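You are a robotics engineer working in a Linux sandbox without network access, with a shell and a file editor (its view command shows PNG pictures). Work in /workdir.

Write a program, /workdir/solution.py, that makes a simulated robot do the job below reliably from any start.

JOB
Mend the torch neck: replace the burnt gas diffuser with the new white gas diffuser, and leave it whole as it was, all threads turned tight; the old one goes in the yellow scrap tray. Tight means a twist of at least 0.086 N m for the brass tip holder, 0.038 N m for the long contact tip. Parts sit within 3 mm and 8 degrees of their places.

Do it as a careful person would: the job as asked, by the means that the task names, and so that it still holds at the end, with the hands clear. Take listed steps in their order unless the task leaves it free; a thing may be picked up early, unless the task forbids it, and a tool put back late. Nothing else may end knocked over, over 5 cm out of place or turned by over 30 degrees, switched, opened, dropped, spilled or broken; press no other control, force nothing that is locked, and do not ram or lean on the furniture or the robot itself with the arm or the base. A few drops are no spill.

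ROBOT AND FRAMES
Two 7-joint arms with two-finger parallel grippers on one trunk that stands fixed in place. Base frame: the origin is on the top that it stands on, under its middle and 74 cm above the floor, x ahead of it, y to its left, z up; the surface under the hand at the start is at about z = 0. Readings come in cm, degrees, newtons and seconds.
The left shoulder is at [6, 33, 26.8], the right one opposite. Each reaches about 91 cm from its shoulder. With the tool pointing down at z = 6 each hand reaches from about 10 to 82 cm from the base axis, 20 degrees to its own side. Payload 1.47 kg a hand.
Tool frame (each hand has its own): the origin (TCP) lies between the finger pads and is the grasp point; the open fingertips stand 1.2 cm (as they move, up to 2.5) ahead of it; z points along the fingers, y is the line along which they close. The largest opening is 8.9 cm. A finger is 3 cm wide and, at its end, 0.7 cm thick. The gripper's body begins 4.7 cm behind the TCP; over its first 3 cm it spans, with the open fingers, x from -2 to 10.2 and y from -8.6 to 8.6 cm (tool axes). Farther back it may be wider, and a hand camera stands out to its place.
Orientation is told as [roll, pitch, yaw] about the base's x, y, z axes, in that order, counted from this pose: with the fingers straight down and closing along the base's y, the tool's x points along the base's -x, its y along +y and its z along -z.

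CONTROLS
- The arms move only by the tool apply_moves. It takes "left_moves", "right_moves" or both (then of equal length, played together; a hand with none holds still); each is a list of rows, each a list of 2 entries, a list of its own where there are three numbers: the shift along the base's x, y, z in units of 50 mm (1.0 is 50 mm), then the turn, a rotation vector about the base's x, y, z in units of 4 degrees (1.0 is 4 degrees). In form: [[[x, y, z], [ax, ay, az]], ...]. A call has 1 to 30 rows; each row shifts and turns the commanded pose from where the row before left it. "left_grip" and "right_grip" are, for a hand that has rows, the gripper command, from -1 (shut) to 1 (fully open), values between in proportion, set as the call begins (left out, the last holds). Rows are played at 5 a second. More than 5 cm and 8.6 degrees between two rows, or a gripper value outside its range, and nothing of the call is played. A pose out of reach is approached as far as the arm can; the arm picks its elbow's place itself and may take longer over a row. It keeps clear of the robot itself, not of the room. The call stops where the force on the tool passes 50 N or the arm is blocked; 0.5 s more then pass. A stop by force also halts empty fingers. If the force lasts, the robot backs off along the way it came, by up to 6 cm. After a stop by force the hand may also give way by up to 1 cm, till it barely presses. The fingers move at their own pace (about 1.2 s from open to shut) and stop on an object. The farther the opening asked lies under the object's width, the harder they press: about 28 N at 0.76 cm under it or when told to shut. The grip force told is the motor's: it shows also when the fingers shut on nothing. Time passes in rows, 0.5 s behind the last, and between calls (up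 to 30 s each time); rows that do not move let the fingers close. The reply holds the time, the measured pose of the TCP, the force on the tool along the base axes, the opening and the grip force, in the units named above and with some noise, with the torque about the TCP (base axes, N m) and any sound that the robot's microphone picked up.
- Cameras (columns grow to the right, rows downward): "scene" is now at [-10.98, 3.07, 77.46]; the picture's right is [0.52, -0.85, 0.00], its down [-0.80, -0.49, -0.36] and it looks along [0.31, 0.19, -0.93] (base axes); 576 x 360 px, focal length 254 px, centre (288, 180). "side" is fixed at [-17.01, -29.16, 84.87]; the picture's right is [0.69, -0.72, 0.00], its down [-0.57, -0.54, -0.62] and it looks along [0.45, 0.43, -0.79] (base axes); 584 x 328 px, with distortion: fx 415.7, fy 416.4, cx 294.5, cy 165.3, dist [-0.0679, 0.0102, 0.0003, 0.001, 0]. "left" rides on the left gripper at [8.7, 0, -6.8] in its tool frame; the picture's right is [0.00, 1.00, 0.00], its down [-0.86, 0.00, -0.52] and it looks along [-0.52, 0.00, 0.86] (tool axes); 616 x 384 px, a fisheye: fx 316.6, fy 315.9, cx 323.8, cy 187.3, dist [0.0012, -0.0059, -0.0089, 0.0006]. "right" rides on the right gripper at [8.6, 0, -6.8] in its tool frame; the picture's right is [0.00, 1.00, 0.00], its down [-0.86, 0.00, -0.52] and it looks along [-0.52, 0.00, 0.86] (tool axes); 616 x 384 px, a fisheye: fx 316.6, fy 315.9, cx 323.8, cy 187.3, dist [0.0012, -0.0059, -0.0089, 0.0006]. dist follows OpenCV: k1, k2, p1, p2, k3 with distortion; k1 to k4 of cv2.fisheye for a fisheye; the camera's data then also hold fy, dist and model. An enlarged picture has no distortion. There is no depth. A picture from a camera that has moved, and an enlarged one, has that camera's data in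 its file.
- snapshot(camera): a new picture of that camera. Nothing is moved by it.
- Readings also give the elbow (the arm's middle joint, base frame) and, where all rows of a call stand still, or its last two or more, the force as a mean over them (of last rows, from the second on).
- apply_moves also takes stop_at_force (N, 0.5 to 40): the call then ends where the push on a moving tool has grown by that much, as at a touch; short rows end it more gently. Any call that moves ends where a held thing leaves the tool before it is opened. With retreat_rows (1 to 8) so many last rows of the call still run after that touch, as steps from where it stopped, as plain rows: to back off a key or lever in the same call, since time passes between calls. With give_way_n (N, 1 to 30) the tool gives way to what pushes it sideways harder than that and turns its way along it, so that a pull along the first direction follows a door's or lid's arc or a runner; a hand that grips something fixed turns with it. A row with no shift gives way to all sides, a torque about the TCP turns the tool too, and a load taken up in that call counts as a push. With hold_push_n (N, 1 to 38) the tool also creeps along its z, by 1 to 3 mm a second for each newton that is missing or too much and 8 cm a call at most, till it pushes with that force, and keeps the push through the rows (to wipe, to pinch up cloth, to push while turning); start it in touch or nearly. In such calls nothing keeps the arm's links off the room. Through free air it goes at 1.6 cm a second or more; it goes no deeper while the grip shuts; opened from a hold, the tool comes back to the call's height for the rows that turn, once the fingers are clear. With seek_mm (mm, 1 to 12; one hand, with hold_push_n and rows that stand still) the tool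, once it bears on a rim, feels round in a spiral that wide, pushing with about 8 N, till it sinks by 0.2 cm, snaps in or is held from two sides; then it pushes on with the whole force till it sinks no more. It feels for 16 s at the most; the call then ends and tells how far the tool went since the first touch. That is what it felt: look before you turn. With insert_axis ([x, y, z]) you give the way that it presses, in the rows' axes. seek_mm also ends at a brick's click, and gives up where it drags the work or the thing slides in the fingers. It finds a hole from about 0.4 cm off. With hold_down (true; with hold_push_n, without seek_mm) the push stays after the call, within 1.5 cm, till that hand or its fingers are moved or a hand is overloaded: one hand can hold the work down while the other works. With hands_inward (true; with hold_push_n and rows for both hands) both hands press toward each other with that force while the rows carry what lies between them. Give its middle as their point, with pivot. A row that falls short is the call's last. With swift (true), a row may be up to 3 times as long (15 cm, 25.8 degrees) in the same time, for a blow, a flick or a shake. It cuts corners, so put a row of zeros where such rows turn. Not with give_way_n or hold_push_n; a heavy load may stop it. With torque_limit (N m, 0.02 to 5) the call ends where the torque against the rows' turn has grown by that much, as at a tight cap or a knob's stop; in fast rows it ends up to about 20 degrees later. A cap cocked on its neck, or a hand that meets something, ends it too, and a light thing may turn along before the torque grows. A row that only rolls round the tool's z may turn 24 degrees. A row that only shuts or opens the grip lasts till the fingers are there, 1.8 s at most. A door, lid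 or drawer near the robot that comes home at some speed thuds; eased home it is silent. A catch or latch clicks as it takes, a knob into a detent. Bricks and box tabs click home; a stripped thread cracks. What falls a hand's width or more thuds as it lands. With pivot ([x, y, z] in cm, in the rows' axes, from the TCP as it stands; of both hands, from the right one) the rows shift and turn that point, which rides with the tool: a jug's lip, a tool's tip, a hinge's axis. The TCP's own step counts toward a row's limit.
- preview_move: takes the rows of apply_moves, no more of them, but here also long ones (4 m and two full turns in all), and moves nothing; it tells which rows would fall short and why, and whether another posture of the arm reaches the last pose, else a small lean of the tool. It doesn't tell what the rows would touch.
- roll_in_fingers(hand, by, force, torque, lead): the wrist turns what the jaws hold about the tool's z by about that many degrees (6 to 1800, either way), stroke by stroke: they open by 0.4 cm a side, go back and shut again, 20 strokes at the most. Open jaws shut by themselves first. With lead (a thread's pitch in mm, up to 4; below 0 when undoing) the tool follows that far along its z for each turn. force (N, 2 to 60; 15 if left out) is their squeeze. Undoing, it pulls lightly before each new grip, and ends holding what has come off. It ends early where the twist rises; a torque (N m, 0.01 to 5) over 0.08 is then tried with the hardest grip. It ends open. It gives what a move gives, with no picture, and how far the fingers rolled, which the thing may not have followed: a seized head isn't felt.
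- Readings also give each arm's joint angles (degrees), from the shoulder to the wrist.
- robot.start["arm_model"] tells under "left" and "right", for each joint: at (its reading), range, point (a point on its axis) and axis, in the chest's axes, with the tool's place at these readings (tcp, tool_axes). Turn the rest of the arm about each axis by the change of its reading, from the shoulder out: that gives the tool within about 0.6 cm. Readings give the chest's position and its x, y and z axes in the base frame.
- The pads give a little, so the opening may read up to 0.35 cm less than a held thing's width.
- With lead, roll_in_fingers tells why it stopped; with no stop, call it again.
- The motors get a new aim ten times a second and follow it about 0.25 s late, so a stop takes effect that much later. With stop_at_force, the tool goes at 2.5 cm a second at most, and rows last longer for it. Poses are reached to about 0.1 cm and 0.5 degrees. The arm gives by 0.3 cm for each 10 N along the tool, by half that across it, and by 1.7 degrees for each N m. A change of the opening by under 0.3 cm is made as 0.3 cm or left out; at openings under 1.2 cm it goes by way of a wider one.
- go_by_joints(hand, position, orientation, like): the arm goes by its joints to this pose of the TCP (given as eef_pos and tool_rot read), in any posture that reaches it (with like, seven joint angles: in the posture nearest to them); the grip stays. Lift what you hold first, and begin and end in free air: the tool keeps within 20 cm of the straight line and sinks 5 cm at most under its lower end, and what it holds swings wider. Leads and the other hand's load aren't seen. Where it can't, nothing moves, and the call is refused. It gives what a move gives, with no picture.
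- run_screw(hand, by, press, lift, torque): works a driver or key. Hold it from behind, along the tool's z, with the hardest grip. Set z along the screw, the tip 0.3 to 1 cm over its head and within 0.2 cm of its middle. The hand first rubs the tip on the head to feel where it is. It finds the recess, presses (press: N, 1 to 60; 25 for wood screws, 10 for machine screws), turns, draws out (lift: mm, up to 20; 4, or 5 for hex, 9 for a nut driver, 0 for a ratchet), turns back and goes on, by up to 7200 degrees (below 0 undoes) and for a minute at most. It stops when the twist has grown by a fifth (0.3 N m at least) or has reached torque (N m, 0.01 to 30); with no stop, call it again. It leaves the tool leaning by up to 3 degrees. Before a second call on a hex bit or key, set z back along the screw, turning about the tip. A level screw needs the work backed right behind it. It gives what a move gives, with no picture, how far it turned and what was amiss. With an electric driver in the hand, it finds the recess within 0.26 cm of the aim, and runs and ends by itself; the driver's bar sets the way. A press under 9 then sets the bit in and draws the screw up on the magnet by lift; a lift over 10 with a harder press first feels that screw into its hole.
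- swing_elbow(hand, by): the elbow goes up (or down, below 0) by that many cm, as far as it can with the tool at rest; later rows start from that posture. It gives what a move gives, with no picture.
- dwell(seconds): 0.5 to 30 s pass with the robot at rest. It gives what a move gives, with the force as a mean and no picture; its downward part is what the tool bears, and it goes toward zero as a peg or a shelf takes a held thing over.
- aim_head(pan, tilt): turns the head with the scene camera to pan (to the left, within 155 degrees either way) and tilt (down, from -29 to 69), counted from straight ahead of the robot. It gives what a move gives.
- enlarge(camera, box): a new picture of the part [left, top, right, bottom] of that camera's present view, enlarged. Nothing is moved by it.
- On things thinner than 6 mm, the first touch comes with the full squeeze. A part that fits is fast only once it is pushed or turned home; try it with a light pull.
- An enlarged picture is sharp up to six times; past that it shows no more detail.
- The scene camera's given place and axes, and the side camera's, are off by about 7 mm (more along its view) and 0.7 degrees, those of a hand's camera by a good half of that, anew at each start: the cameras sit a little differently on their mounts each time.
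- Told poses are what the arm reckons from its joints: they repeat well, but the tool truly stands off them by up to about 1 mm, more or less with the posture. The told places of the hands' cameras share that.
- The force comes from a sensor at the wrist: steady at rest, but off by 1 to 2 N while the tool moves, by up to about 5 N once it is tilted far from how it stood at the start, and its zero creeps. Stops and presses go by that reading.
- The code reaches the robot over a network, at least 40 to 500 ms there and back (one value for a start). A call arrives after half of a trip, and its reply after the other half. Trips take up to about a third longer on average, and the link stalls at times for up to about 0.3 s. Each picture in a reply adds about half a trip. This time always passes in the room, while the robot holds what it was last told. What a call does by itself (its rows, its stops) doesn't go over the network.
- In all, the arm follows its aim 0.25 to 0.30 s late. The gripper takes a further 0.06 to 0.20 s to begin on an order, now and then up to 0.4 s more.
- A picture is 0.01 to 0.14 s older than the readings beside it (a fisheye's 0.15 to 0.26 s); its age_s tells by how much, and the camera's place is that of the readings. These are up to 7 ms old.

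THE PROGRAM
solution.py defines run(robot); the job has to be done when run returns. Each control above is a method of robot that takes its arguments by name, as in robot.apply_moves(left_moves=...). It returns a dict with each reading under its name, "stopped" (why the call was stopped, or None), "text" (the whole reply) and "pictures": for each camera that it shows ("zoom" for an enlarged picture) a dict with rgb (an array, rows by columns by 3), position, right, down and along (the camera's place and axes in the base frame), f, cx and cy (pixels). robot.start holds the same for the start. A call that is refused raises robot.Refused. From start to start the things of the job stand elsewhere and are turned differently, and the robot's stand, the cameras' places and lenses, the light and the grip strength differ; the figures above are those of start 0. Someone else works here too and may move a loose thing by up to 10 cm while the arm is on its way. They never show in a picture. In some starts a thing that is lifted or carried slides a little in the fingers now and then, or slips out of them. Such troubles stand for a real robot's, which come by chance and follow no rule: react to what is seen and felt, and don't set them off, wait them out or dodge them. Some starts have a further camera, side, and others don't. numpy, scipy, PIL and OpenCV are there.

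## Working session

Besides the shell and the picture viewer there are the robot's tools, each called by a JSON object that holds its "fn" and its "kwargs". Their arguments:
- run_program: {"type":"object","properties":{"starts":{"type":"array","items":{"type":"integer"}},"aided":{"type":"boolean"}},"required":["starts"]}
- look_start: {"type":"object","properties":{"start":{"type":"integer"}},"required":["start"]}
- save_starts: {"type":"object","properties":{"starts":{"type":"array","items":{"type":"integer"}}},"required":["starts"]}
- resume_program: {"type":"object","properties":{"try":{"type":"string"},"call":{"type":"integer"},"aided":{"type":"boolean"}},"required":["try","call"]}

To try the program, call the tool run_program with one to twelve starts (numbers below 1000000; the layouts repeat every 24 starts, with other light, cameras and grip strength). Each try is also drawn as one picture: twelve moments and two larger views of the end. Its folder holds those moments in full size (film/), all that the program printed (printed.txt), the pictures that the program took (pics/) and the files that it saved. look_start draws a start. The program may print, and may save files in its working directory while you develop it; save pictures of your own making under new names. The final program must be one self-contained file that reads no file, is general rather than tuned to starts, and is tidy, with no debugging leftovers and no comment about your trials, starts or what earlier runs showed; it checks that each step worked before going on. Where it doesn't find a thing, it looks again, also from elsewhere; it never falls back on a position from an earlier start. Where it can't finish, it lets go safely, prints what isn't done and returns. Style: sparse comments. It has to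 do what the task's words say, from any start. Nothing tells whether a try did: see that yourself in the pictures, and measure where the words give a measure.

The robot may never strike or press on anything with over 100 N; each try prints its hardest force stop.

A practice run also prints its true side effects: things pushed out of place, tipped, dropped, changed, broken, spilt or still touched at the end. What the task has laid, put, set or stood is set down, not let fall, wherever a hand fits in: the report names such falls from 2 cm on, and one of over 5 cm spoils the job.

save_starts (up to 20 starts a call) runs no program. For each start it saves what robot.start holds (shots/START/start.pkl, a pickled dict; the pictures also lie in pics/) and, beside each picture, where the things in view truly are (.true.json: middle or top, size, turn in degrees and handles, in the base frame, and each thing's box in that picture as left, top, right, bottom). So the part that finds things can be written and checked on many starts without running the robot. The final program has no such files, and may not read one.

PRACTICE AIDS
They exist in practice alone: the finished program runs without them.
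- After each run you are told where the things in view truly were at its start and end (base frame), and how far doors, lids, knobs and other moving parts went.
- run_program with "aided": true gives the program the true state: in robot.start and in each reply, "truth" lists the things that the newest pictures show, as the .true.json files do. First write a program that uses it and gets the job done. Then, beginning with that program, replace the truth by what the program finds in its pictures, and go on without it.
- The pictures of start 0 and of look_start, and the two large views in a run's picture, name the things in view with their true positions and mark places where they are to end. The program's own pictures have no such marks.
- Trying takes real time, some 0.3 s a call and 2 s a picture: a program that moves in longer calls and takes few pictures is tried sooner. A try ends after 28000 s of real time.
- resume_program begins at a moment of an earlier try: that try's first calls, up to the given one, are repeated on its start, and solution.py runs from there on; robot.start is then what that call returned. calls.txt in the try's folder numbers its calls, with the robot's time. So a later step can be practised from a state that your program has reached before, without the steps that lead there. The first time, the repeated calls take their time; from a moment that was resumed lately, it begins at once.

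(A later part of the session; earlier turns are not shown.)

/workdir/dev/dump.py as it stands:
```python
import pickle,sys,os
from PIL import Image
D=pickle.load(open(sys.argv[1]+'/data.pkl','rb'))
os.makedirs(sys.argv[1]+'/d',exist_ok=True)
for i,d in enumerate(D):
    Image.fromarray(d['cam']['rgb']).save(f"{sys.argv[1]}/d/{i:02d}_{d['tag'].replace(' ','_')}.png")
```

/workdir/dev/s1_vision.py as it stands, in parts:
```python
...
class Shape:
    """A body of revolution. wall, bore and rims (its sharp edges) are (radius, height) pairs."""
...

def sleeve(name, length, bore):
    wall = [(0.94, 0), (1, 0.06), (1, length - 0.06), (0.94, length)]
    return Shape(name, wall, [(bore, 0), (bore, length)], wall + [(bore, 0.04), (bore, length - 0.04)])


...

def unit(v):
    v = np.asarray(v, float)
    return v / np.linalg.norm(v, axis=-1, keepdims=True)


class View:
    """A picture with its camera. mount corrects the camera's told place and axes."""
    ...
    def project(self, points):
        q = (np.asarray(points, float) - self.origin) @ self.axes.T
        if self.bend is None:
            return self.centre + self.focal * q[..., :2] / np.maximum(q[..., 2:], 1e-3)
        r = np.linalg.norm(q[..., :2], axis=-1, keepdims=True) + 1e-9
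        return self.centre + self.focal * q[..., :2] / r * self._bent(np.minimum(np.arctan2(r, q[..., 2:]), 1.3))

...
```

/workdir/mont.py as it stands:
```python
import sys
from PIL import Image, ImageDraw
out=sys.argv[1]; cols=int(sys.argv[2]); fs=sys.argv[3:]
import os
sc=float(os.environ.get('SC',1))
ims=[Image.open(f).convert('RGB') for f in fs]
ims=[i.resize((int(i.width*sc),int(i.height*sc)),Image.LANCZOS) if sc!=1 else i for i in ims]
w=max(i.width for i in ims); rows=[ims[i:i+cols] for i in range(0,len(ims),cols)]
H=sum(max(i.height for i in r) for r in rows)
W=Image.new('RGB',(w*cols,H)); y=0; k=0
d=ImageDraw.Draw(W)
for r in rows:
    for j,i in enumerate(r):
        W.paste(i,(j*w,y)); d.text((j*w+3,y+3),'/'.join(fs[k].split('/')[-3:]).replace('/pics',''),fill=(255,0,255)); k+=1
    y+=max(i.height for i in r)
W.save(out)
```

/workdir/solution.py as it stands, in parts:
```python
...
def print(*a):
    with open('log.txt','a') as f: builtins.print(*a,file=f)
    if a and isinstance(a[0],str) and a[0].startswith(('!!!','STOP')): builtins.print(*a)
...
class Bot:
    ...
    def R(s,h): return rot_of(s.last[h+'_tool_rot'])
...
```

```bash
cd /workdir; python3 - <<'E'
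s=open('dev/s1_vision.py').read()
a=s.index('def sleeve'); b=s.index('def unit')
s=s[:a]+'''def sleeve(name, length):
    wall = [(0.925, 0), (0.975, 0.05), (0.975, length - 0.05), (0.925, length)]
    return Shape(name, wall, [(0.53, 0), (0.53, length)], wall + [(0.53, 0.05), (0.53, length - 0.05)])


NOZZLE = Shape("nozzle", [(1.38, 0), (1.38, 5.47), (1.08, 8)], [(1.1, 0), (1.1, 5.47), (0.85, 8)],
               [(1.38, 0), (1.1, 0), (1.08, 8), (0.85, 8)])
MOUTH = Shape("nozzle's mouth", [(1.08, 0), (1.08, 0.05)], [(0.85, 0), (0.85, 0.05)], [(1.08, 0.05), (0.85, 0.05)])
HOLDER = Shape("tip holder", [(0.77, 0), (0.77, 0.95), (0.68, 0.96), (0.68, 1.525), (0.625, 1.58),
                              (0.495, 1.59), (0.495, 3.245), (0.25, 4)],
               [(-1, 0), (-1, 4)], [(0.68, 1.525), (0.625, 1.58), (0.25, 4)], blank=(0, 0.95))
WASHER = sleeve("washer", 0.6)
OLD = sleeve("burnt diffuser", 2.0)
NEW = sleeve("new diffuser", 2.0)


'''+s[b:]
open('dev/s1_vision.py','w').write(s)
E
cat > dev/e12.py <<'E'

import pickle
def rotation(a): return Rot.from_euler('xyz',a,degrees=True).as_matrix()@np.diag([-1.,1,-1])
class H:
    def __init__(s,robot,side): s.r=robot; s.side=side; s.sg=1 if side=='left' else -1; s.base=np.array([6,33.*s.sg]); s.l=robot.start
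    @property
    def pos(s): return np.array(s.l[s.side+'_eef_pos'])
    def az(s,p): d=np.array(p[:2])-s.base; return np.degrees(np.arctan2(d[1],d[0]))
    @property
    def ang(s):
        a=np.array(s.l[s.side+'_tool_rot'],float); g=s.az(s.pos)+s.sg*(180+s.l[s.side+'_joint angles'][6]); a[2]+=360*np.round((g-a[2])/360); return a
    def rows(s,way,step=3,turn=8):
        p,a=s.pos,s.ang; R=rotation(a); rows=[]
        for q,b in way:
            q,b=np.array(q,float),np.array(b,float)
            n=int(max(1,np.ceil(np.linalg.norm(q-p)/step),np.ceil(np.linalg.norm(b-a)/turn)))
            for i in range(1,n+1):
                R2=rotation(a+(b-a)*i/n); rows.append([list((q-p)/n/5),list(Rot.from_matrix(R2@R.T).as_rotvec(degrees=True)/4)]); R=R2
            p,a=q,b
        return rows
    def go(s,*way,**kw):
        rows=s.rows(way)+[[[0,0,0],[0,0,0]]]
        for i in range(0,len(rows),30): s.l=s.r.apply_moves(**{s.side+'_moves':rows[i:i+30]},**kw)
        log(np.round(way[-1][0],1),np.round(way[-1][1]),'err',np.round(s.pos-way[-1][0],2),np.round(s.ang-way[-1][1],1),s.l[s.side+'_joint angles'],s.l['stopped'])
def log(*a):
    with open('log.txt','a') as f: print(*a,file=f)
def run(robot):
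    L,h=H(robot,'left'),H(robot,'right'); D=[]
    def shot(tag,P=None,half=52):
        r=robot.snapshot(camera='right')
        if P is not None:
            u,v=View(r['pictures']['right'],np.zeros(6)).project(P); u=np.clip(u,half,616-half); v=np.clip(v,half,384-half)
            r=robot.enlarge(camera='right',box=[int(u-half),int(v-half),int(u+half),int(v+half)])
        D.append(dict(tag=tag,cam=list(r['pictures'].values())[0],truth=r['truth'])); pickle.dump(D,open('data.pkl','wb'))
    p=L.pos; p[2]=max(p[2],36); L.go((p,L.ang),([30,55,36],[0,0,L.az([30,55])+60 if L.ang[2]<180 else L.az([30,55])+300]))
    p=h.pos; p[2]=max(p[2],34); h.go((p,h.ang))
    for xy in((34,-52),(28,-28),(22,-5),(22,18)):
        h.go(([*xy,32],[0,25,h.az(xy)-60])); shot('survey')
    T={t['name']:t for d in D for t in d['truth']}
    c=np.array(T['white gas diffuser']['centre'])
    h.go((c+[0,0,20],[0,0,h.az(c)-60])); shot('new_far',c,100)
    h.go((c+[0,0,6],[0,0,h.az(c)-60])); shot('new',c); h.go((c+[0,0,25],[0,0,h.az(c)-60]))
    c=np.array(T['yellow scrap tray']['centre']); h.go((c+[0,0,25],[0,0,h.az(c)-60])); h.go((c+[0,0,6],[0,0,h.az(c)-60]));shot('tray'); h.go((c+[0,0,25],[0,0,h.az(c)-60]))
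    W=np.array([40,-52,0.]); az=h.az(W)
    h.go((W+[0,0,20],[0,0,az-60]))
    for d in(0,60,-60,90):
        y=az-180+d
        h.go((W+[0,0,15],[0,0,y])); h.go((W+[0,0,15],[0,60,y])); h.go((W+[0,0,4],[0,60,y]),stop_at_force=5); h.go((W+[0,0,7],[0,60,y]),(W+[0,0,7],[0,-30,y]));  h.go((W+[0,0,4.5],[0,-30,y]),stop_at_force=5); h.go((W+[0,0,15],[0,-30,y]))
E
cat dev/s1_vision.py dev/e12.py > solution.py
```

```text
(no output)
```

{"fn": "run_program", "kwargs": {"starts": [0,2,3,5,7,10,11,13,17,21,22,23], "aided": true}}

```text
start 0: the program ran to its end; ended at 102 s after 46 calls; force stops 0; side effects: none; picture: runs/016_start0/film.png
truly, at the start (base frame, cm): white gas diffuser middle [29.0, 26.3, 1.9], turned -94.0 degrees; long contact tip middle [24.5, 8.0, 12.9], turned -90.0 degrees; push-on nozzle middle [24.5, 8.0, 10.5], turned -90.0 degrees; scrap tray top [23.8, -7.9, 0.4], turned -64.0 degrees; leaflet middle [50.6, 2.8, 12.8], turned -81.0 degrees; orange spatter blanket middle [24.4, 58.9, 2.3], its own corners [[22.6, 60.0, 0.1], [19.7, 45.6, 2.7], [24.0, 57.9, 6.7], [31.9, 74.5, 0.6]], 24% lying open; blanket weight middle [25.1, 79.3, 2.3], turned -90.0 degrees; blanket weight middle [17.8, 78.5, 2.3], turned -90.0 degrees; blanket weight middle [32.3, 78.5, 2.3], turned -90.0 degrees; blanket weight middle [10.6, 79.3, 2.3], turned -90.0 degrees; torch neck stand middle [24.5, 8.0, 5.6], turned -90.0 degrees; yellow scrap tray middle [23.8, -7.9, 1.4], turned -64.0 degrees; weight rack middle [21.5, 87.5, 0.9], turned -90.0 degrees
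truly, at the end (base frame, cm): white gas diffuser middle [29.0, 26.3, 1.9], turned -94.0 degrees; push-on nozzle middle [24.5, 8.0, 10.5], turned -90.0 degrees; scrap tray top [23.8, -7.9, 0.4], turned -64.0 degrees; red tape gun middle [50.9, -64.9, 2.9], turned 0.0 degrees; orange spatter blanket middle [24.4, 58.9, 2.3], its own corners [[22.6, 60.0, 0.1], [19.7, 45.6, 2.7], [24.0, 57.9, 6.7], [31.9, 74.5, 0.6]], 24% lying open; blanket weight middle [32.3, 78.5, 2.3], turned -90.0 degrees; blanket weight middle [25.1, 79.3, 2.3], turned -90.0 degrees; blanket weight middle [17.8, 78.5, 2.3], turned -90.0 degrees; contact tip box middle [53.5, 40.0, 1.4], turned -90.0 degrees

start 2: the program ran to its end; ended at 114 s after 46 calls; force stops 0; side effects: none; picture: runs/016_start2/film.png
truly, at the start (base frame, cm): white gas diffuser middle [25.1, 10.3, 1.9], turned -111.0 degrees; long contact tip middle [24.5, -7.0, 12.9], turned -90.0 degrees; push-on nozzle middle [24.5, -7.0, 10.5], turned -90.0 degrees; scrap tray top [23.5, -27.9, 0.4], turned -111.0 degrees; leaflet middle [49.5, -11.5, 12.8], turned -84.0 degrees; spares board middle [25.1, 10.3, 0.9], turned -111.0 degrees; torch neck stand middle [24.5, -7.0, 5.6], turned -90.0 degrees; contact tip box middle [53.5, 25.0, 1.4], turned -90.0 degrees; gas nozzle box middle [61.5, 25.0, 1.8], turned -90.0 degrees; yellow scrap tray middle [23.5, -27.9, 1.4], turned -111.0 degrees
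truly, at the end (base frame, cm): white gas diffuser middle [25.1, 10.3, 1.9], turned -111.0 degrees; long contact tip middle [24.5, -7.0, 12.9], turned -90.0 degrees; push-on nozzle middle [24.5, -7.0, 10.5], turned -90.0 degrees; scrap tray top [23.5, -27.9, 0.4], turned -111.0 degrees; yellow scrap tray middle [23.5, -27.9, 1.4], turned -111.0 degrees; red tape gun middle [50.9, -79.9, 2.9], turned 0.0 degrees; blanket weight middle [32.4, 63.5, 2.3], turned -90.0 degrees; blanket weight middle [25.1, 64.3, 2.3], turned -90.0 degrees; orange spatter blanket middle [24.5, 43.9, 2.3], its own corners [[22.6, 45.0, 0.1], [19.7, 30.6, 2.7], [24.0, 42.9, 6.7], [31.9, 59.5, 0.6]], 24% lying open; weight rack middle [21.5, 72.5, 0.9], turned -90.0 degrees; leaflet middle [49.5, -11.5, 12.8], turned -84.0 degrees

start 3: the program ran to its end; ended at 105 s after 46 calls; force stops 0; side effects: none; picture: runs/016_start3/film.png
truly, at the start (base frame, cm): white gas diffuser middle [26.0, 25.8, 1.9], turned -79.0 degrees; long contact tip middle [24.5, 8.0, 12.9], turned -90.0 degrees; push-on nozzle middle [24.5, 8.0, 10.5], turned -90.0 degrees; scrap tray top [23.8, -8.2, 0.4], turned -91.0 degrees; leaflet middle [49.9, 8.5, 12.8], turned -83.0 degrees; torch neck stand middle [24.5, 8.0, 5.6], turned -90.0 degrees; yellow scrap tray middle [23.8, -8.2, 1.4], turned -91.0 degrees; contact tip box middle [53.5, 40.0, 1.4], turned -90.0 degrees
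truly, at the end (base frame, cm): white gas diffuser middle [26.0, 25.8, 1.9], turned -79.0 degrees; long contact tip middle [24.5, 8.0, 12.9], turned -90.0 degrees; push-on nozzle middle [24.5, 8.0, 10.5], turned -90.0 degrees; scrap tray top [23.8, -8.2, 0.4], turned -91.0 degrees; red tape gun middle [50.9, -65.0, 2.9], turned 0.0 degrees; orange spatter blanket middle [24.5, 58.9, 2.3], its own corners [[22.6, 60.0, 0.1], [19.7, 45.6, 2.7], [24.0, 57.9, 6.7], [31.9, 74.5, 0.6]], 24% lying open; blanket weight middle [32.4, 78.5, 2.3], turned -90.0 degrees; blanket weight middle [25.1, 79.3, 2.3], turned -90.0 degrees; blanket weight middle [17.9, 78.5, 2.3], turned -90.0 degrees; contact tip box middle [53.5, 40.0, 1.4], turned -90.0 degrees

start 5: the program ran to its end; ended at 131 s after 46 calls; force stops 0; side effects: none; picture: runs/016_start5/film.png
truly, at the start (base frame, cm): white gas diffuser middle [24.4, 25.2, 1.9], turned -120.0 degrees; long contact tip middle [24.5, 8.0, 12.9], turned -90.0 degrees; push-on nozzle middle [24.5, 8.0, 10.5], turned -90.0 degrees; scrap tray top [23.6, -11.7, 0.4], turned -51.0 degrees; leaflet middle [46.4, 9.4, 12.8], turned -94.0 degrees; spares board middle [24.4, 25.2, 0.9], turned -120.0 degrees
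truly, at the end (base frame, cm): white gas diffuser middle [24.4, 25.2, 1.9], turned -120.0 degrees; long contact tip middle [24.5, 8.0, 12.9], turned -90.0 degrees; push-on nozzle middle [24.5, 8.0, 10.5], turned -90.0 degrees; scrap tray top [23.6, -11.7, 0.4], turned -51.0 degrees; red tape gun middle [50.9, -65.0, 2.9], turned 0.0 degrees; orange spatter blanket middle [24.5, 58.9, 2.3], its own corners [[22.6, 60.0, 0.1], [19.7, 45.6, 2.7], [24.0, 57.9, 6.7], [31.9, 74.5, 0.6]], 24% lying open; blanket weight middle [32.4, 78.5, 2.3], turned -90.0 degrees; blanket weight middle [25.1, 79.3, 2.3], turned -90.0 degrees; blanket weight middle [17.9, 78.5, 2.3], turned -90.0 degrees; contact tip box middle [53.5, 40.0, 1.4], turned -90.0 degrees

start 7: the program ran to its end; ended at 107 s after 46 calls; force stops 0; side effects: none; picture: runs/016_start7/film.png
truly, at the start (base frame, cm): white gas diffuser middle [25.0, 17.2, 1.9], turned -55.0 degrees; long contact tip middle [24.5, -2.0, 12.9], turned -90.0 degrees; push-on nozzle middle [24.5, -2.0, 10.5], turned -90.0 degrees; scrap tray top [23.4, -24.3, 0.4], turned -88.0 degrees; leaflet middle [49.6, -0.7, 12.8], turned -89.0 degrees; spares board middle [25.0, 17.2, 0.9], turned -55.0 degrees; torch neck stand middle [24.5, -2.0, 5.6], turned -90.0 degrees; yellow scrap tray middle [23.4, -24.3, 1.4], turned -88.0 degrees; contact tip box middle [53.5, 30.0, 1.4], turned -90.0 degrees; gas nozzle box middle [61.5, 30.0, 1.8], turned -90.0 degrees
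truly, at the end (base frame, cm): white gas diffuser middle [25.0, 17.2, 1.9], turned -55.0 degrees; long contact tip middle [24.5, -2.0, 12.9], turned -90.0 degrees; push-on nozzle middle [24.5, -2.0, 10.5], turned -90.0 degrees; scrap tray top [23.4, -24.3, 0.4], turned -88.0 degrees; red tape gun middle [50.9, -74.9, 2.9], turned 0.0 degrees; orange spatter blanket middle [24.5, 48.9, 2.3], its own corners [[22.6, 50.0, 0.1], [19.7, 35.6, 2.7], [24.0, 47.9, 6.7], [31.9, 64.5, 0.6]], 24% lying open; yellow scrap tray middle [23.4, -24.3, 1.4], turned -88.0 degrees; blanket weight middle [32.3, 68.5, 2.3], turned -90.0 degrees; blanket weight middle [25.1, 69.3, 2.3], turned -90.0 degrees; blanket weight middle [17.8, 68.5, 2.3], turned -90.0 degrees; blanket weight middle [10.6, 69.3, 2.3], turned -90.0 degrees; weight rack middle [21.5, 77.5, 0.9], turned -90.0 degrees

start 10: the program ran to its end; ended at 105 s after 46 calls; force stops 0; side effects: none; picture: runs/016_start10/film.png
truly, at the start (base frame, cm): white gas diffuser middle [25.6, 7.6, 1.9], turned -86.0 degrees; long contact tip middle [24.5, -7.0, 12.9], turned -90.0 degrees; push-on nozzle middle [24.5, -7.0, 10.5], turned -90.0 degrees; scrap tray top [22.3, -27.5, 0.4], turned -80.0 degrees; leaflet middle [48.3, -9.4, 12.8], turned -94.0 degrees; yellow scrap tray middle [22.3, -27.5, 1.4], turned -80.0 degrees; spares board middle [25.6, 7.6, 0.9], turned -86.0 degrees; torch neck stand middle [24.5, -7.0, 5.6], turned -90.0 degrees
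truly, at the end (base frame, cm): white gas diffuser middle [25.6, 7.6, 1.9], turned -86.0 degrees; long contact tip middle [24.5, -7.0, 12.9], turned -90.0 degrees; push-on nozzle middle [24.5, -7.0, 10.5], turned -90.0 degrees; scrap tray top [22.3, -27.5, 0.4], turned -80.0 degrees; red tape gun middle [50.9, -79.9, 2.9], turned 0.0 degrees; yellow scrap tray middle [22.3, -27.5, 1.4], turned -80.0 degrees; blanket weight middle [32.4, 63.5, 2.3], turned -90.0 degrees; orange spatter blanket middle [24.5, 43.9, 2.3], its own corners [[22.6, 45.0, 0.1], [19.7, 30.6, 2.7], [24.0, 42.9, 6.7], [31.9, 59.5, 0.6]], 24% lying open; blanket weight middle [25.1, 64.3, 2.3], turned -90.0 degrees; blanket weight middle [17.9, 63.5, 2.3], turned -90.0 degrees; weight rack middle [21.5, 72.5, 0.9], turned -90.0 degrees; blanket weight middle [10.6, 64.3, 2.3], turned -90.0 degrees; leaflet middle [48.3, -9.4, 12.8], turned -94.0 degrees

start 11: the program ran to its end; ended at 111 s after 46 calls; force stops 0; side effects: none; picture: runs/016_start11/film.png
truly, at the start (base frame, cm): white gas diffuser middle [28.5, 7.9, 1.9], turned -94.0 degrees; long contact tip middle [24.5, -7.0, 12.9], turned -90.0 degrees; push-on nozzle middle [24.5, -7.0, 10.5], turned -90.0 degrees; scrap tray top [24.2, -24.6, 0.4], turned -108.0 degrees; leaflet middle [50.2, -4.1, 12.8], turned -86.0 degrees; spares board middle [28.5, 7.9, 0.9], turned -94.0 degrees; torch neck stand middle [24.5, -7.0, 5.6], turned -90.0 degrees; contact tip box middle [53.5, 25.0, 1.4], turned -90.0 degrees; yellow scrap tray middle [24.2, -24.6, 1.4], turned -108.0 degrees; gas nozzle box middle [61.5, 25.0, 1.8], turned -90.0 degrees
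truly, at the end (base frame, cm): white gas diffuser middle [28.5, 7.9, 1.9], turned -94.0 degrees; long contact tip middle [24.5, -7.0, 12.9], turned -90.0 degrees; push-on nozzle middle [24.5, -7.0, 10.5], turned -90.0 degrees; scrap tray top [24.2, -24.6, 0.4], turned -108.0 degrees; red tape gun middle [50.9, -79.9, 2.9], turned 0.0 degrees; yellow scrap tray middle [24.2, -24.6, 1.4], turned -108.0 degrees; blanket weight middle [32.4, 63.5, 2.3], turned -90.0 degrees; orange spatter blanket middle [24.5, 43.9, 2.3], its own corners [[22.6, 45.0, 0.1], [19.7, 30.6, 2.7], [24.0, 42.9, 6.7], [31.9, 59.5, 0.6]], 24% lying open; blanket weight middle [25.1, 64.3, 2.3], turned -90.0 degrees; weight rack middle [21.5, 72.5, 0.9], turned -90.0 degrees

start 13: the program ran to its end; ended at 107 s after 46 calls; force stops 0; side effects: none; picture: runs/016_start13/film.png
truly, at the start (base frame, cm): white gas diffuser middle [22.1, 13.8, 1.9], turned -91.0 degrees; long contact tip middle [24.5, -2.0, 12.9], turned -90.0 degrees; push-on nozzle middle [24.5, -2.0, 10.5], turned -90.0 degrees; scrap tray top [23.3, -19.4, 0.4], turned -123.0 degrees; leaflet middle [44.4, 0.9, 12.8], turned -84.0 degrees; yellow scrap tray middle [23.3, -19.4, 1.4], turned -123.0 degrees; torch neck stand middle [24.5, -2.0, 5.6], turned -90.0 degrees; spares board middle [22.1, 13.8, 0.9], turned -91.0 degrees
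truly, at the end (base frame, cm): white gas diffuser middle [22.1, 13.8, 1.9], turned -91.0 degrees; long contact tip middle [24.5, -2.0, 12.9], turned -90.0 degrees; push-on nozzle middle [24.5, -2.0, 10.5], turned -90.0 degrees; scrap tray top [23.3, -19.4, 0.4], turned -123.0 degrees; red tape gun middle [50.9, -74.9, 2.9], turned 0.0 degrees; orange spatter blanket middle [24.5, 48.9, 2.3], its own corners [[22.6, 50.0, 0.1], [19.7, 35.6, 2.7], [24.0, 47.9, 6.7], [31.9, 64.5, 0.6]], 24% lying open; blanket weight middle [32.3, 68.5, 2.3], turned -90.0 degrees; blanket weight middle [25.1, 69.3, 2.3], turned -90.0 degrees; blanket weight middle [17.8, 68.5, 2.3], turned -90.0 degrees; yellow scrap tray middle [23.3, -19.4, 1.4], turned -123.0 degrees; blanket weight middle [10.6, 69.3, 2.3], turned -90.0 degrees; weight rack middle [21.5, 77.5, 0.9], turned -90.0 degrees

start 17: the program ran to its end; ended at 113 s after 46 calls; force stops 0; side effects: none; picture: runs/016_start17/film.png
truly, at the start (base frame, cm): white gas diffuser middle [22.1, 12.8, 1.9], turned -94.0 degrees; long contact tip middle [24.5, -2.0, 12.9], turned -90.0 degrees; push-on nozzle middle [24.5, -2.0, 10.5], turned -90.0 degrees; scrap tray top [22.6, -19.7, 0.4], turned -99.0 degrees; leaflet middle [45.8, -5.1, 12.8], turned -80.0 degrees; yellow scrap tray middle [22.6, -19.7, 1.4], turned -99.0 degrees; torch neck stand middle [24.5, -2.0, 5.6], turned -90.0 degrees; spares board middle [22.1, 12.8, 0.9], turned -94.0 degrees
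truly, at the end (base frame, cm): white gas diffuser middle [22.1, 12.8, 1.9], turned -94.0 degrees; long contact tip middle [24.5, -2.0, 12.9], turned -90.0 degrees; push-on nozzle middle [24.5, -2.0, 10.5], turned -90.0 degrees; scrap tray top [22.6, -19.7, 0.4], turned -99.0 degrees; red tape gun middle [50.9, -74.9, 2.9], turned 0.0 degrees; orange spatter blanket middle [24.5, 48.9, 2.3], its own corners [[22.6, 50.0, 0.1], [19.7, 35.6, 2.7], [24.0, 47.9, 6.7], [31.9, 64.5, 0.6]], 24% lying open; blanket weight middle [32.3, 68.5, 2.3], turned -90.0 degrees; blanket weight middle [25.1, 69.3, 2.3], turned -90.0 degrees; blanket weight middle [17.8, 68.5, 2.3], turned -90.0 degrees; yellow scrap tray middle [22.6, -19.7, 1.4], turned -99.0 degrees; weight rack middle [21.5, 77.5, 0.9], turned -90.0 degrees

start 21: the program ran to its end; ended at 106 s after 46 calls; force stops 0; side effects: none; picture: runs/016_start21/film.png
truly, at the start (base frame, cm): white gas diffuser middle [28.4, 26.5, 1.9], turned -95.0 degrees; long contact tip middle [24.5, 8.0, 12.9], turned -90.0 degrees; push-on nozzle middle [24.5, 8.0, 10.5], turned -90.0 degrees; scrap tray top [24.0, -11.3, 0.4], turned -75.0 degrees; leaflet middle [49.3, 9.0, 12.8], turned -95.0 degrees; spares board middle [28.4, 26.5, 0.9], turned -95.0 degrees; torch neck stand middle [24.5, 8.0, 5.6], turned -90.0 degrees; yellow scrap tray middle [24.0, -11.3, 1.4], turned -75.0 degrees
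truly, at the end (base frame, cm): white gas diffuser middle [28.4, 26.5, 1.9], turned -95.0 degrees; long contact tip middle [24.5, 8.0, 12.9], turned -90.0 degrees; push-on nozzle middle [24.5, 8.0, 10.5], turned -90.0 degrees; scrap tray top [24.0, -11.3, 0.4], turned -75.0 degrees; red tape gun middle [50.9, -64.9, 2.9], turned 0.0 degrees; orange spatter blanket middle [24.4, 58.9, 2.3], its own corners [[22.6, 60.0, 0.1], [19.7, 45.6, 2.7], [24.0, 57.9, 6.7], [31.9, 74.5, 0.6]], 24% lying open; blanket weight middle [32.3, 78.5, 2.3], turned -90.0 degrees; blanket weight middle [25.1, 79.3, 2.3], turned -90.0 degrees; blanket weight middle [17.8, 78.5, 2.3], turned -90.0 degrees; contact tip box middle [53.5, 40.0, 1.4], turned -90.0 degrees

start 22: the program ran to its end; ended at 114 s after 47 calls; force stops 0; side effects: none; picture: runs/016_start22/film.png
truly, at the start (base frame, cm): white gas diffuser middle [26.8, 11.9, 1.9], turned -93.0 degrees; long contact tip middle [24.5, -7.0, 12.9], turned -90.0 degrees; push-on nozzle middle [24.5, -7.0, 10.5], turned -90.0 degrees; scrap tray top [23.6, -28.3, 0.4], turned -82.0 degrees; leaflet middle [49.3, -11.7, 12.8], turned -96.0 degrees; spares board middle [26.8, 11.9, 0.9], turned -93.0 degrees; torch neck stand middle [24.5, -7.0, 5.6], turned -90.0 degrees; contact tip box middle [53.5, 25.0, 1.4], turned -90.0 degrees; gas nozzle box middle [61.5, 25.0, 1.8], turned -90.0 degrees
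truly, at the end (base frame, cm): white gas diffuser middle [26.8, 11.9, 1.9], turned -93.0 degrees; long contact tip middle [24.5, -7.0, 12.9], turned -90.0 degrees; push-on nozzle middle [24.5, -7.0, 10.5], turned -90.0 degrees; scrap tray top [23.6, -28.3, 0.4], turned -82.0 degrees; yellow scrap tray middle [23.6, -28.3, 1.4], turned -82.0 degrees; red tape gun middle [50.9, -80.0, 2.9], turned 0.0 degrees; blanket weight middle [32.4, 63.5, 2.3], turned -90.0 degrees; orange spatter blanket middle [24.5, 43.9, 2.3], its own corners [[22.6, 45.0, 0.1], [19.7, 30.6, 2.7], [24.0, 42.9, 6.7], [31.9, 59.5, 0.6]], 24% lying open; blanket weight middle [25.1, 64.3, 2.3], turned -90.0 degrees; blanket weight middle [17.9, 63.5, 2.3], turned -90.0 degrees; weight rack middle [21.5, 72.5, 0.9], turned -90.0 degrees; leaflet middle [49.3, -11.7, 12.8], turned -96.0 degrees

start 23: the program ran to its end; ended at 109 s after 46 calls; force stops 0; side effects: none; picture: runs/016_start23/film.png
truly, at the start (base frame, cm): white gas diffuser middle [16.9, 22.5, 1.9], turned -84.0 degrees; long contact tip middle [19.5, 8.0, 12.9], turned -90.0 degrees; push-on nozzle middle [19.5, 8.0, 10.5], turned -90.0 degrees; scrap tray top [18.6, -13.6, 0.4], turned -78.0 degrees; contact tip box middle [48.5, 40.0, 1.4], turned -90.0 degrees; leaflet middle [42.9, 7.1, 12.8], turned -106.0 degrees; gas nozzle box middle [56.5, 40.0, 1.8], turned -90.0 degrees; drive roller box middle [64.5, 40.0, 1.6], turned -90.0 degrees; orange spatter blanket middle [19.4, 58.9, 2.3], its own corners [[17.6, 60.0, 0.1], [14.7, 45.6, 2.7], [19.0, 57.9, 6.7], [26.9, 74.5, 0.6]], 24% lying open
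truly, at the end (base frame, cm): white gas diffuser middle [16.9, 22.5, 1.9], turned -84.0 degrees; push-on nozzle middle [19.5, 8.0, 10.5], turned -90.0 degrees; scrap tray top [18.6, -13.6, 0.4], turned -78.0 degrees; red tape gun middle [45.9, -65.0, 2.9], turned 0.0 degrees; orange spatter blanket middle [19.4, 58.9, 2.3], its own corners [[17.6, 60.0, 0.1], [14.7, 45.6, 2.7], [19.0, 57.9, 6.7], [26.9, 74.5, 0.6]], 24% lying open; blanket weight middle [27.3, 78.5, 2.3], turned -90.0 degrees; contact tip box middle [48.5, 40.0, 1.4], turned -90.0 degrees; blanket weight middle [20.1, 79.3, 2.3], turned -90.0 degrees
```

```bash
cd /workdir; cat runs/016_start22/log.txt | cut -c1-170; for s in 0 2 10 23; do python3 dev/dump.py runs/016_start$s; done; SC=0.75 python3 mont.py v/a.png 4 runs/016_start{0,2,23}/d/0[0-3]*.png;  SC=0.6 python3 mont.py v/b.png 4 runs/016_start{0,2,10,23}/d/05*.png
```

```text
[30 55 36] [  0.   0. 103.] err [-0.11  0.01 -0.04] [-0.1  0.2 -0.2] [-1.9, -34.9, -28.3, 122.1, -15.5, 89.5, -103.4] None
[ 39.4 -39.8  42.2] [   0.    0. -360.] err [0. 0. 0.] [0. 0. 0.] [-63.8, -31.2, 34.5, 106.9, 17.3, 99.2, 149.5] None
[ 34 -52  32] [  0.  25. -94.] err [-0.03 -0.1  -0.03] [0.  0.  0.1] [15.1, -26.3, -50.9, 117.8, 2.1, 91.1, -116.7] None
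[ 28 -28  32] [  0.  25. -47.] err [0.03 0.05 0.  ] [-0.2 -0.2  0.1] [28.8, -40.8, -24.1, 134.3, 5.5, 97.3, -120.9] None
[22 -5 32] [ 0. 25.  0.] err [-0.02  0.03 -0.01] [0.3 0.2 0.1] [53.6, -17.7, -6.2, 120.0, 16.7, 94.7, -133.5] None
[22 18 32] [ 0. 25. 13.] err [ 0.02 -0.05 -0.06] [ 0.   0.  -0.4] [60.5, 25.1, 3.9, 69.2, 18.2, 101.0, -126.8] None
[26.8 11.9 21.9] [0. 0. 5.] err [0.03 0.04 0.09] [-0.1  0.1  0.1] [63.5, 5.4, 1.7, 111.8, -0.1, 62.9, -120.0] None
[26.8 11.9  7.9] [0. 0. 5.] err [ 0.01 -0.08 -0.07] [-0.1  0.2  0.1] [65.6, 17.0, -0.5, 122.0, 0.3, 41.2, -120.3] None
[26.8 11.9 26.9] [0. 0. 5.] err [-0.04  0.03  0.04] [ 0.1 -0.6  0.1] [63.6, 3.2, 1.9, 106.4, -0.6, 70.1, -119.6] None
[ 23.6 -28.3  26.4] [  0.   0. -45.] err [-0.04  0.03 -0.1 ] [-0.1  0.3 -0.1] [38.9, -66.0, -14.4, 155.1, -12.9, 90.4, -102.1] None
[ 23.6 -28.3   7.4] [  0.   0. -45.] err [0.02 0.1  0.02] [ 0.1 -0.1  0. ] [44.5, -63.8, -47.0, 181.1, -47.5, 62.9, -89.6] None
[ 23.6 -28.3  26.4] [  0.   0. -45.] err [0.03 0.04 0.02] [ 0.1 -0.2  0. ] [56.3, -71.5, -23.1, 154.1, -22.1, 95.3, -88.6] None
[ 40. -52.  20.] [  0.   0. -89.] err [-0.01 -0.04 -0.03] [-0.3  0.4 -0.3] [53.5, -48.6, -68.6, 131.9, -45.6, 76.5, -82.6] None
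[ 40. -52.  15.] [   0.    0. -209.] err [0.06 0.03 0.06] [ 0.  -0.4  0.2] [38.2, -21.1, -65.2, 139.1, -24.2, 53.1, 18.7] None
[ 40. -52.  15.] [   0.   60. -209.] err [-0.08  0.09 -0.04] [-0.1  0.3  0.1] [20.3, -41.6, -65.9, 166.5, -157.9, 28.9, 123.4] None
[ 40. -52.   4.] [   0.   60. -209.] err [ 0.06 -0.06  2.33] [ 0.1 -0.1 -0.2] [47.0, -47.4, -101.4, 165.9, -175.2, 46.8, 123.5] None
[ 40. -52.   7.] [   0.  -30. -209.] err [-0.02  0.02 -0.02] [-0.3  0.1  0.4] [92.9, -45.3, -113.2, 113.4, -34.3, 83.3, 28.1] None
[ 40.  -52.    4.5] [   0.  -30. -209.] err [0.   0.01 0.02] [ 0.3  0.  -0.5] [94.7, -47.6, -116.0, 113.7, -36.5, 81.0, 29.6] None
[ 40. -52.  15.] [   0.  -30. -209.] err [-0.01 -0.05  0.  ] [-0.1 -0.1  0.2] [88.3, -38.8, -105.2, 109.6, -27.8, 92.3, 25.7] None
[ 40. -52.  15.] [   0.    0. -149.] err [-0.01  0.04  0.03] [0.3 0.  0.2] [56.2, -51.0, -75.4, 136.4, -52.9, 71.2, -19.5] None
[ 40. -52.  15.] [   0.   60. -149.] err [-0.02  0.03  0.04] [-0.4  0.2 -0. ] [27.1, -95.3, -96.9, 151.5, -56.6, 43.9, -50.3] None
[ 40. -52.   4.] [   0.   60. -149.] err [ 0.02  0.03 -0.05] [ 0.  -0.3 -0.2] [29.5, -96.7, -116.2, 147.1, -67.8, 36.3, -58.4] None
[ 40. -52.   7.] [   0.  -30. -149.] err [ 0.01 -0.04  0.03] [ 0.2  0.1 -0.3] [94.8, -45.7, -103.7, 123.4, -59.1, 87.9, -7.0] None
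[ 40.  -52.    4.5] [   0.  -30. -149.] err [ 0.01  0.06 -0.04] [0.1 0.1 0.2] [97.2, -47.9, -107.3, 123.7, -61.8, 86.0, -5.5] None
[ 40. -52.  15.] [   0.  -30. -149.] err [-0.05 -0.06  0.  ] [-0.2  0.  -0. ] [88.1, -39.2, -92.9, 120.3, -51.0, 94.5, -13.1] None
[ 40. -52.  15.] [   0.    0. -269.] err [ 0.   -0.04  0.01] [ 0.1 -0.2  0.2] [42.4, -25.2, -68.9, 139.0, -29.1, 54.6, 82.5] None
[ 40. -52.  15.] [   0.   60. -269.] err [ 0.03 -0.06  0.  ] [-0.4 -0.1 -0.4] [30.7, -4.6, -31.8, 149.4, -74.9, 66.5, 142.1] None
[ 40. -52.   4.] [   0.   60. -269.] err [0.   0.04 0.  ] [ 0.1  0.4 -0. ] [31.3, 21.3, -33.5, 145.8, -77.3, 50.4, 159.0] None
[ 40. -52.   7.] [   0.  -30. -269.] err [-0.01 -0.03 -0.01] [-0.4 -0.2  0.3] [-1.1, 19.5, -41.6, 126.3, 37.4, 67.5, 22.1] None
[ 40.  -52.    4.5] [   0.  -30. -269.] err [-0.03  0.01 -0.03] [ 0.4  0.  -0.1] [-0.6, 24.0, -41.4, 126.1, 40.7, 66.0, 19.5] None
[ 40. -52.  15.] [   0.  -30. -269.] err [0.02 0.03 0.04] [ 0.   0.2 -0.2] [3.4, 8.1, -46.2, 123.7, 27.7, 74.9, 32.6] None
[ 40. -52.  15.] [   0.    0. -119.] err [ 0.07  0.02 -0.03] [-0.1 -0.3 -0.1] [16.1, -12.4, -44.4, 140.1, -11.8, 49.6, -80.5] None
[ 40. -52.  15.] [   0.   60. -119.] err [-0.03  0.    0.06] [0.8 0.3 1. ] [-0.1, 25.2, -62.1, 126.2, 62.9, 99.2, -154.9] None
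[ 40. -52.   4.] [   0.   60. -119.] err [-0.04  0.   -0.04] [-0.2 -0.2 -0.5] [-9.5, 42.0, -50.2, 124.4, 72.5, 97.1, -166.4] None
[ 40. -52.   7.] [   0.  -30. -119.] err [0.04 0.01 0.  ] [ 0.2 -0.1 -0.2] [68.9, 60.4, -82.5, 138.8, 42.0, 49.8, -106.6] None
[ 40.  -52.    4.5] [   0.  -30. -119.] err [-0.02  0.01 -0.06] [-0.5 -0.1  0.1] [66.2, 61.2, -77.7, 138.3, 44.7, 47.5, -106.7] None
[ 40. -52.  15.] [   0.  -30. -119.] err [0.01 0.02 0.05] [ 0.3  0.4 -0. ] [74.8, 59.5, -96.9, 136.7, 34.3, 59.8, -108.5] None
```

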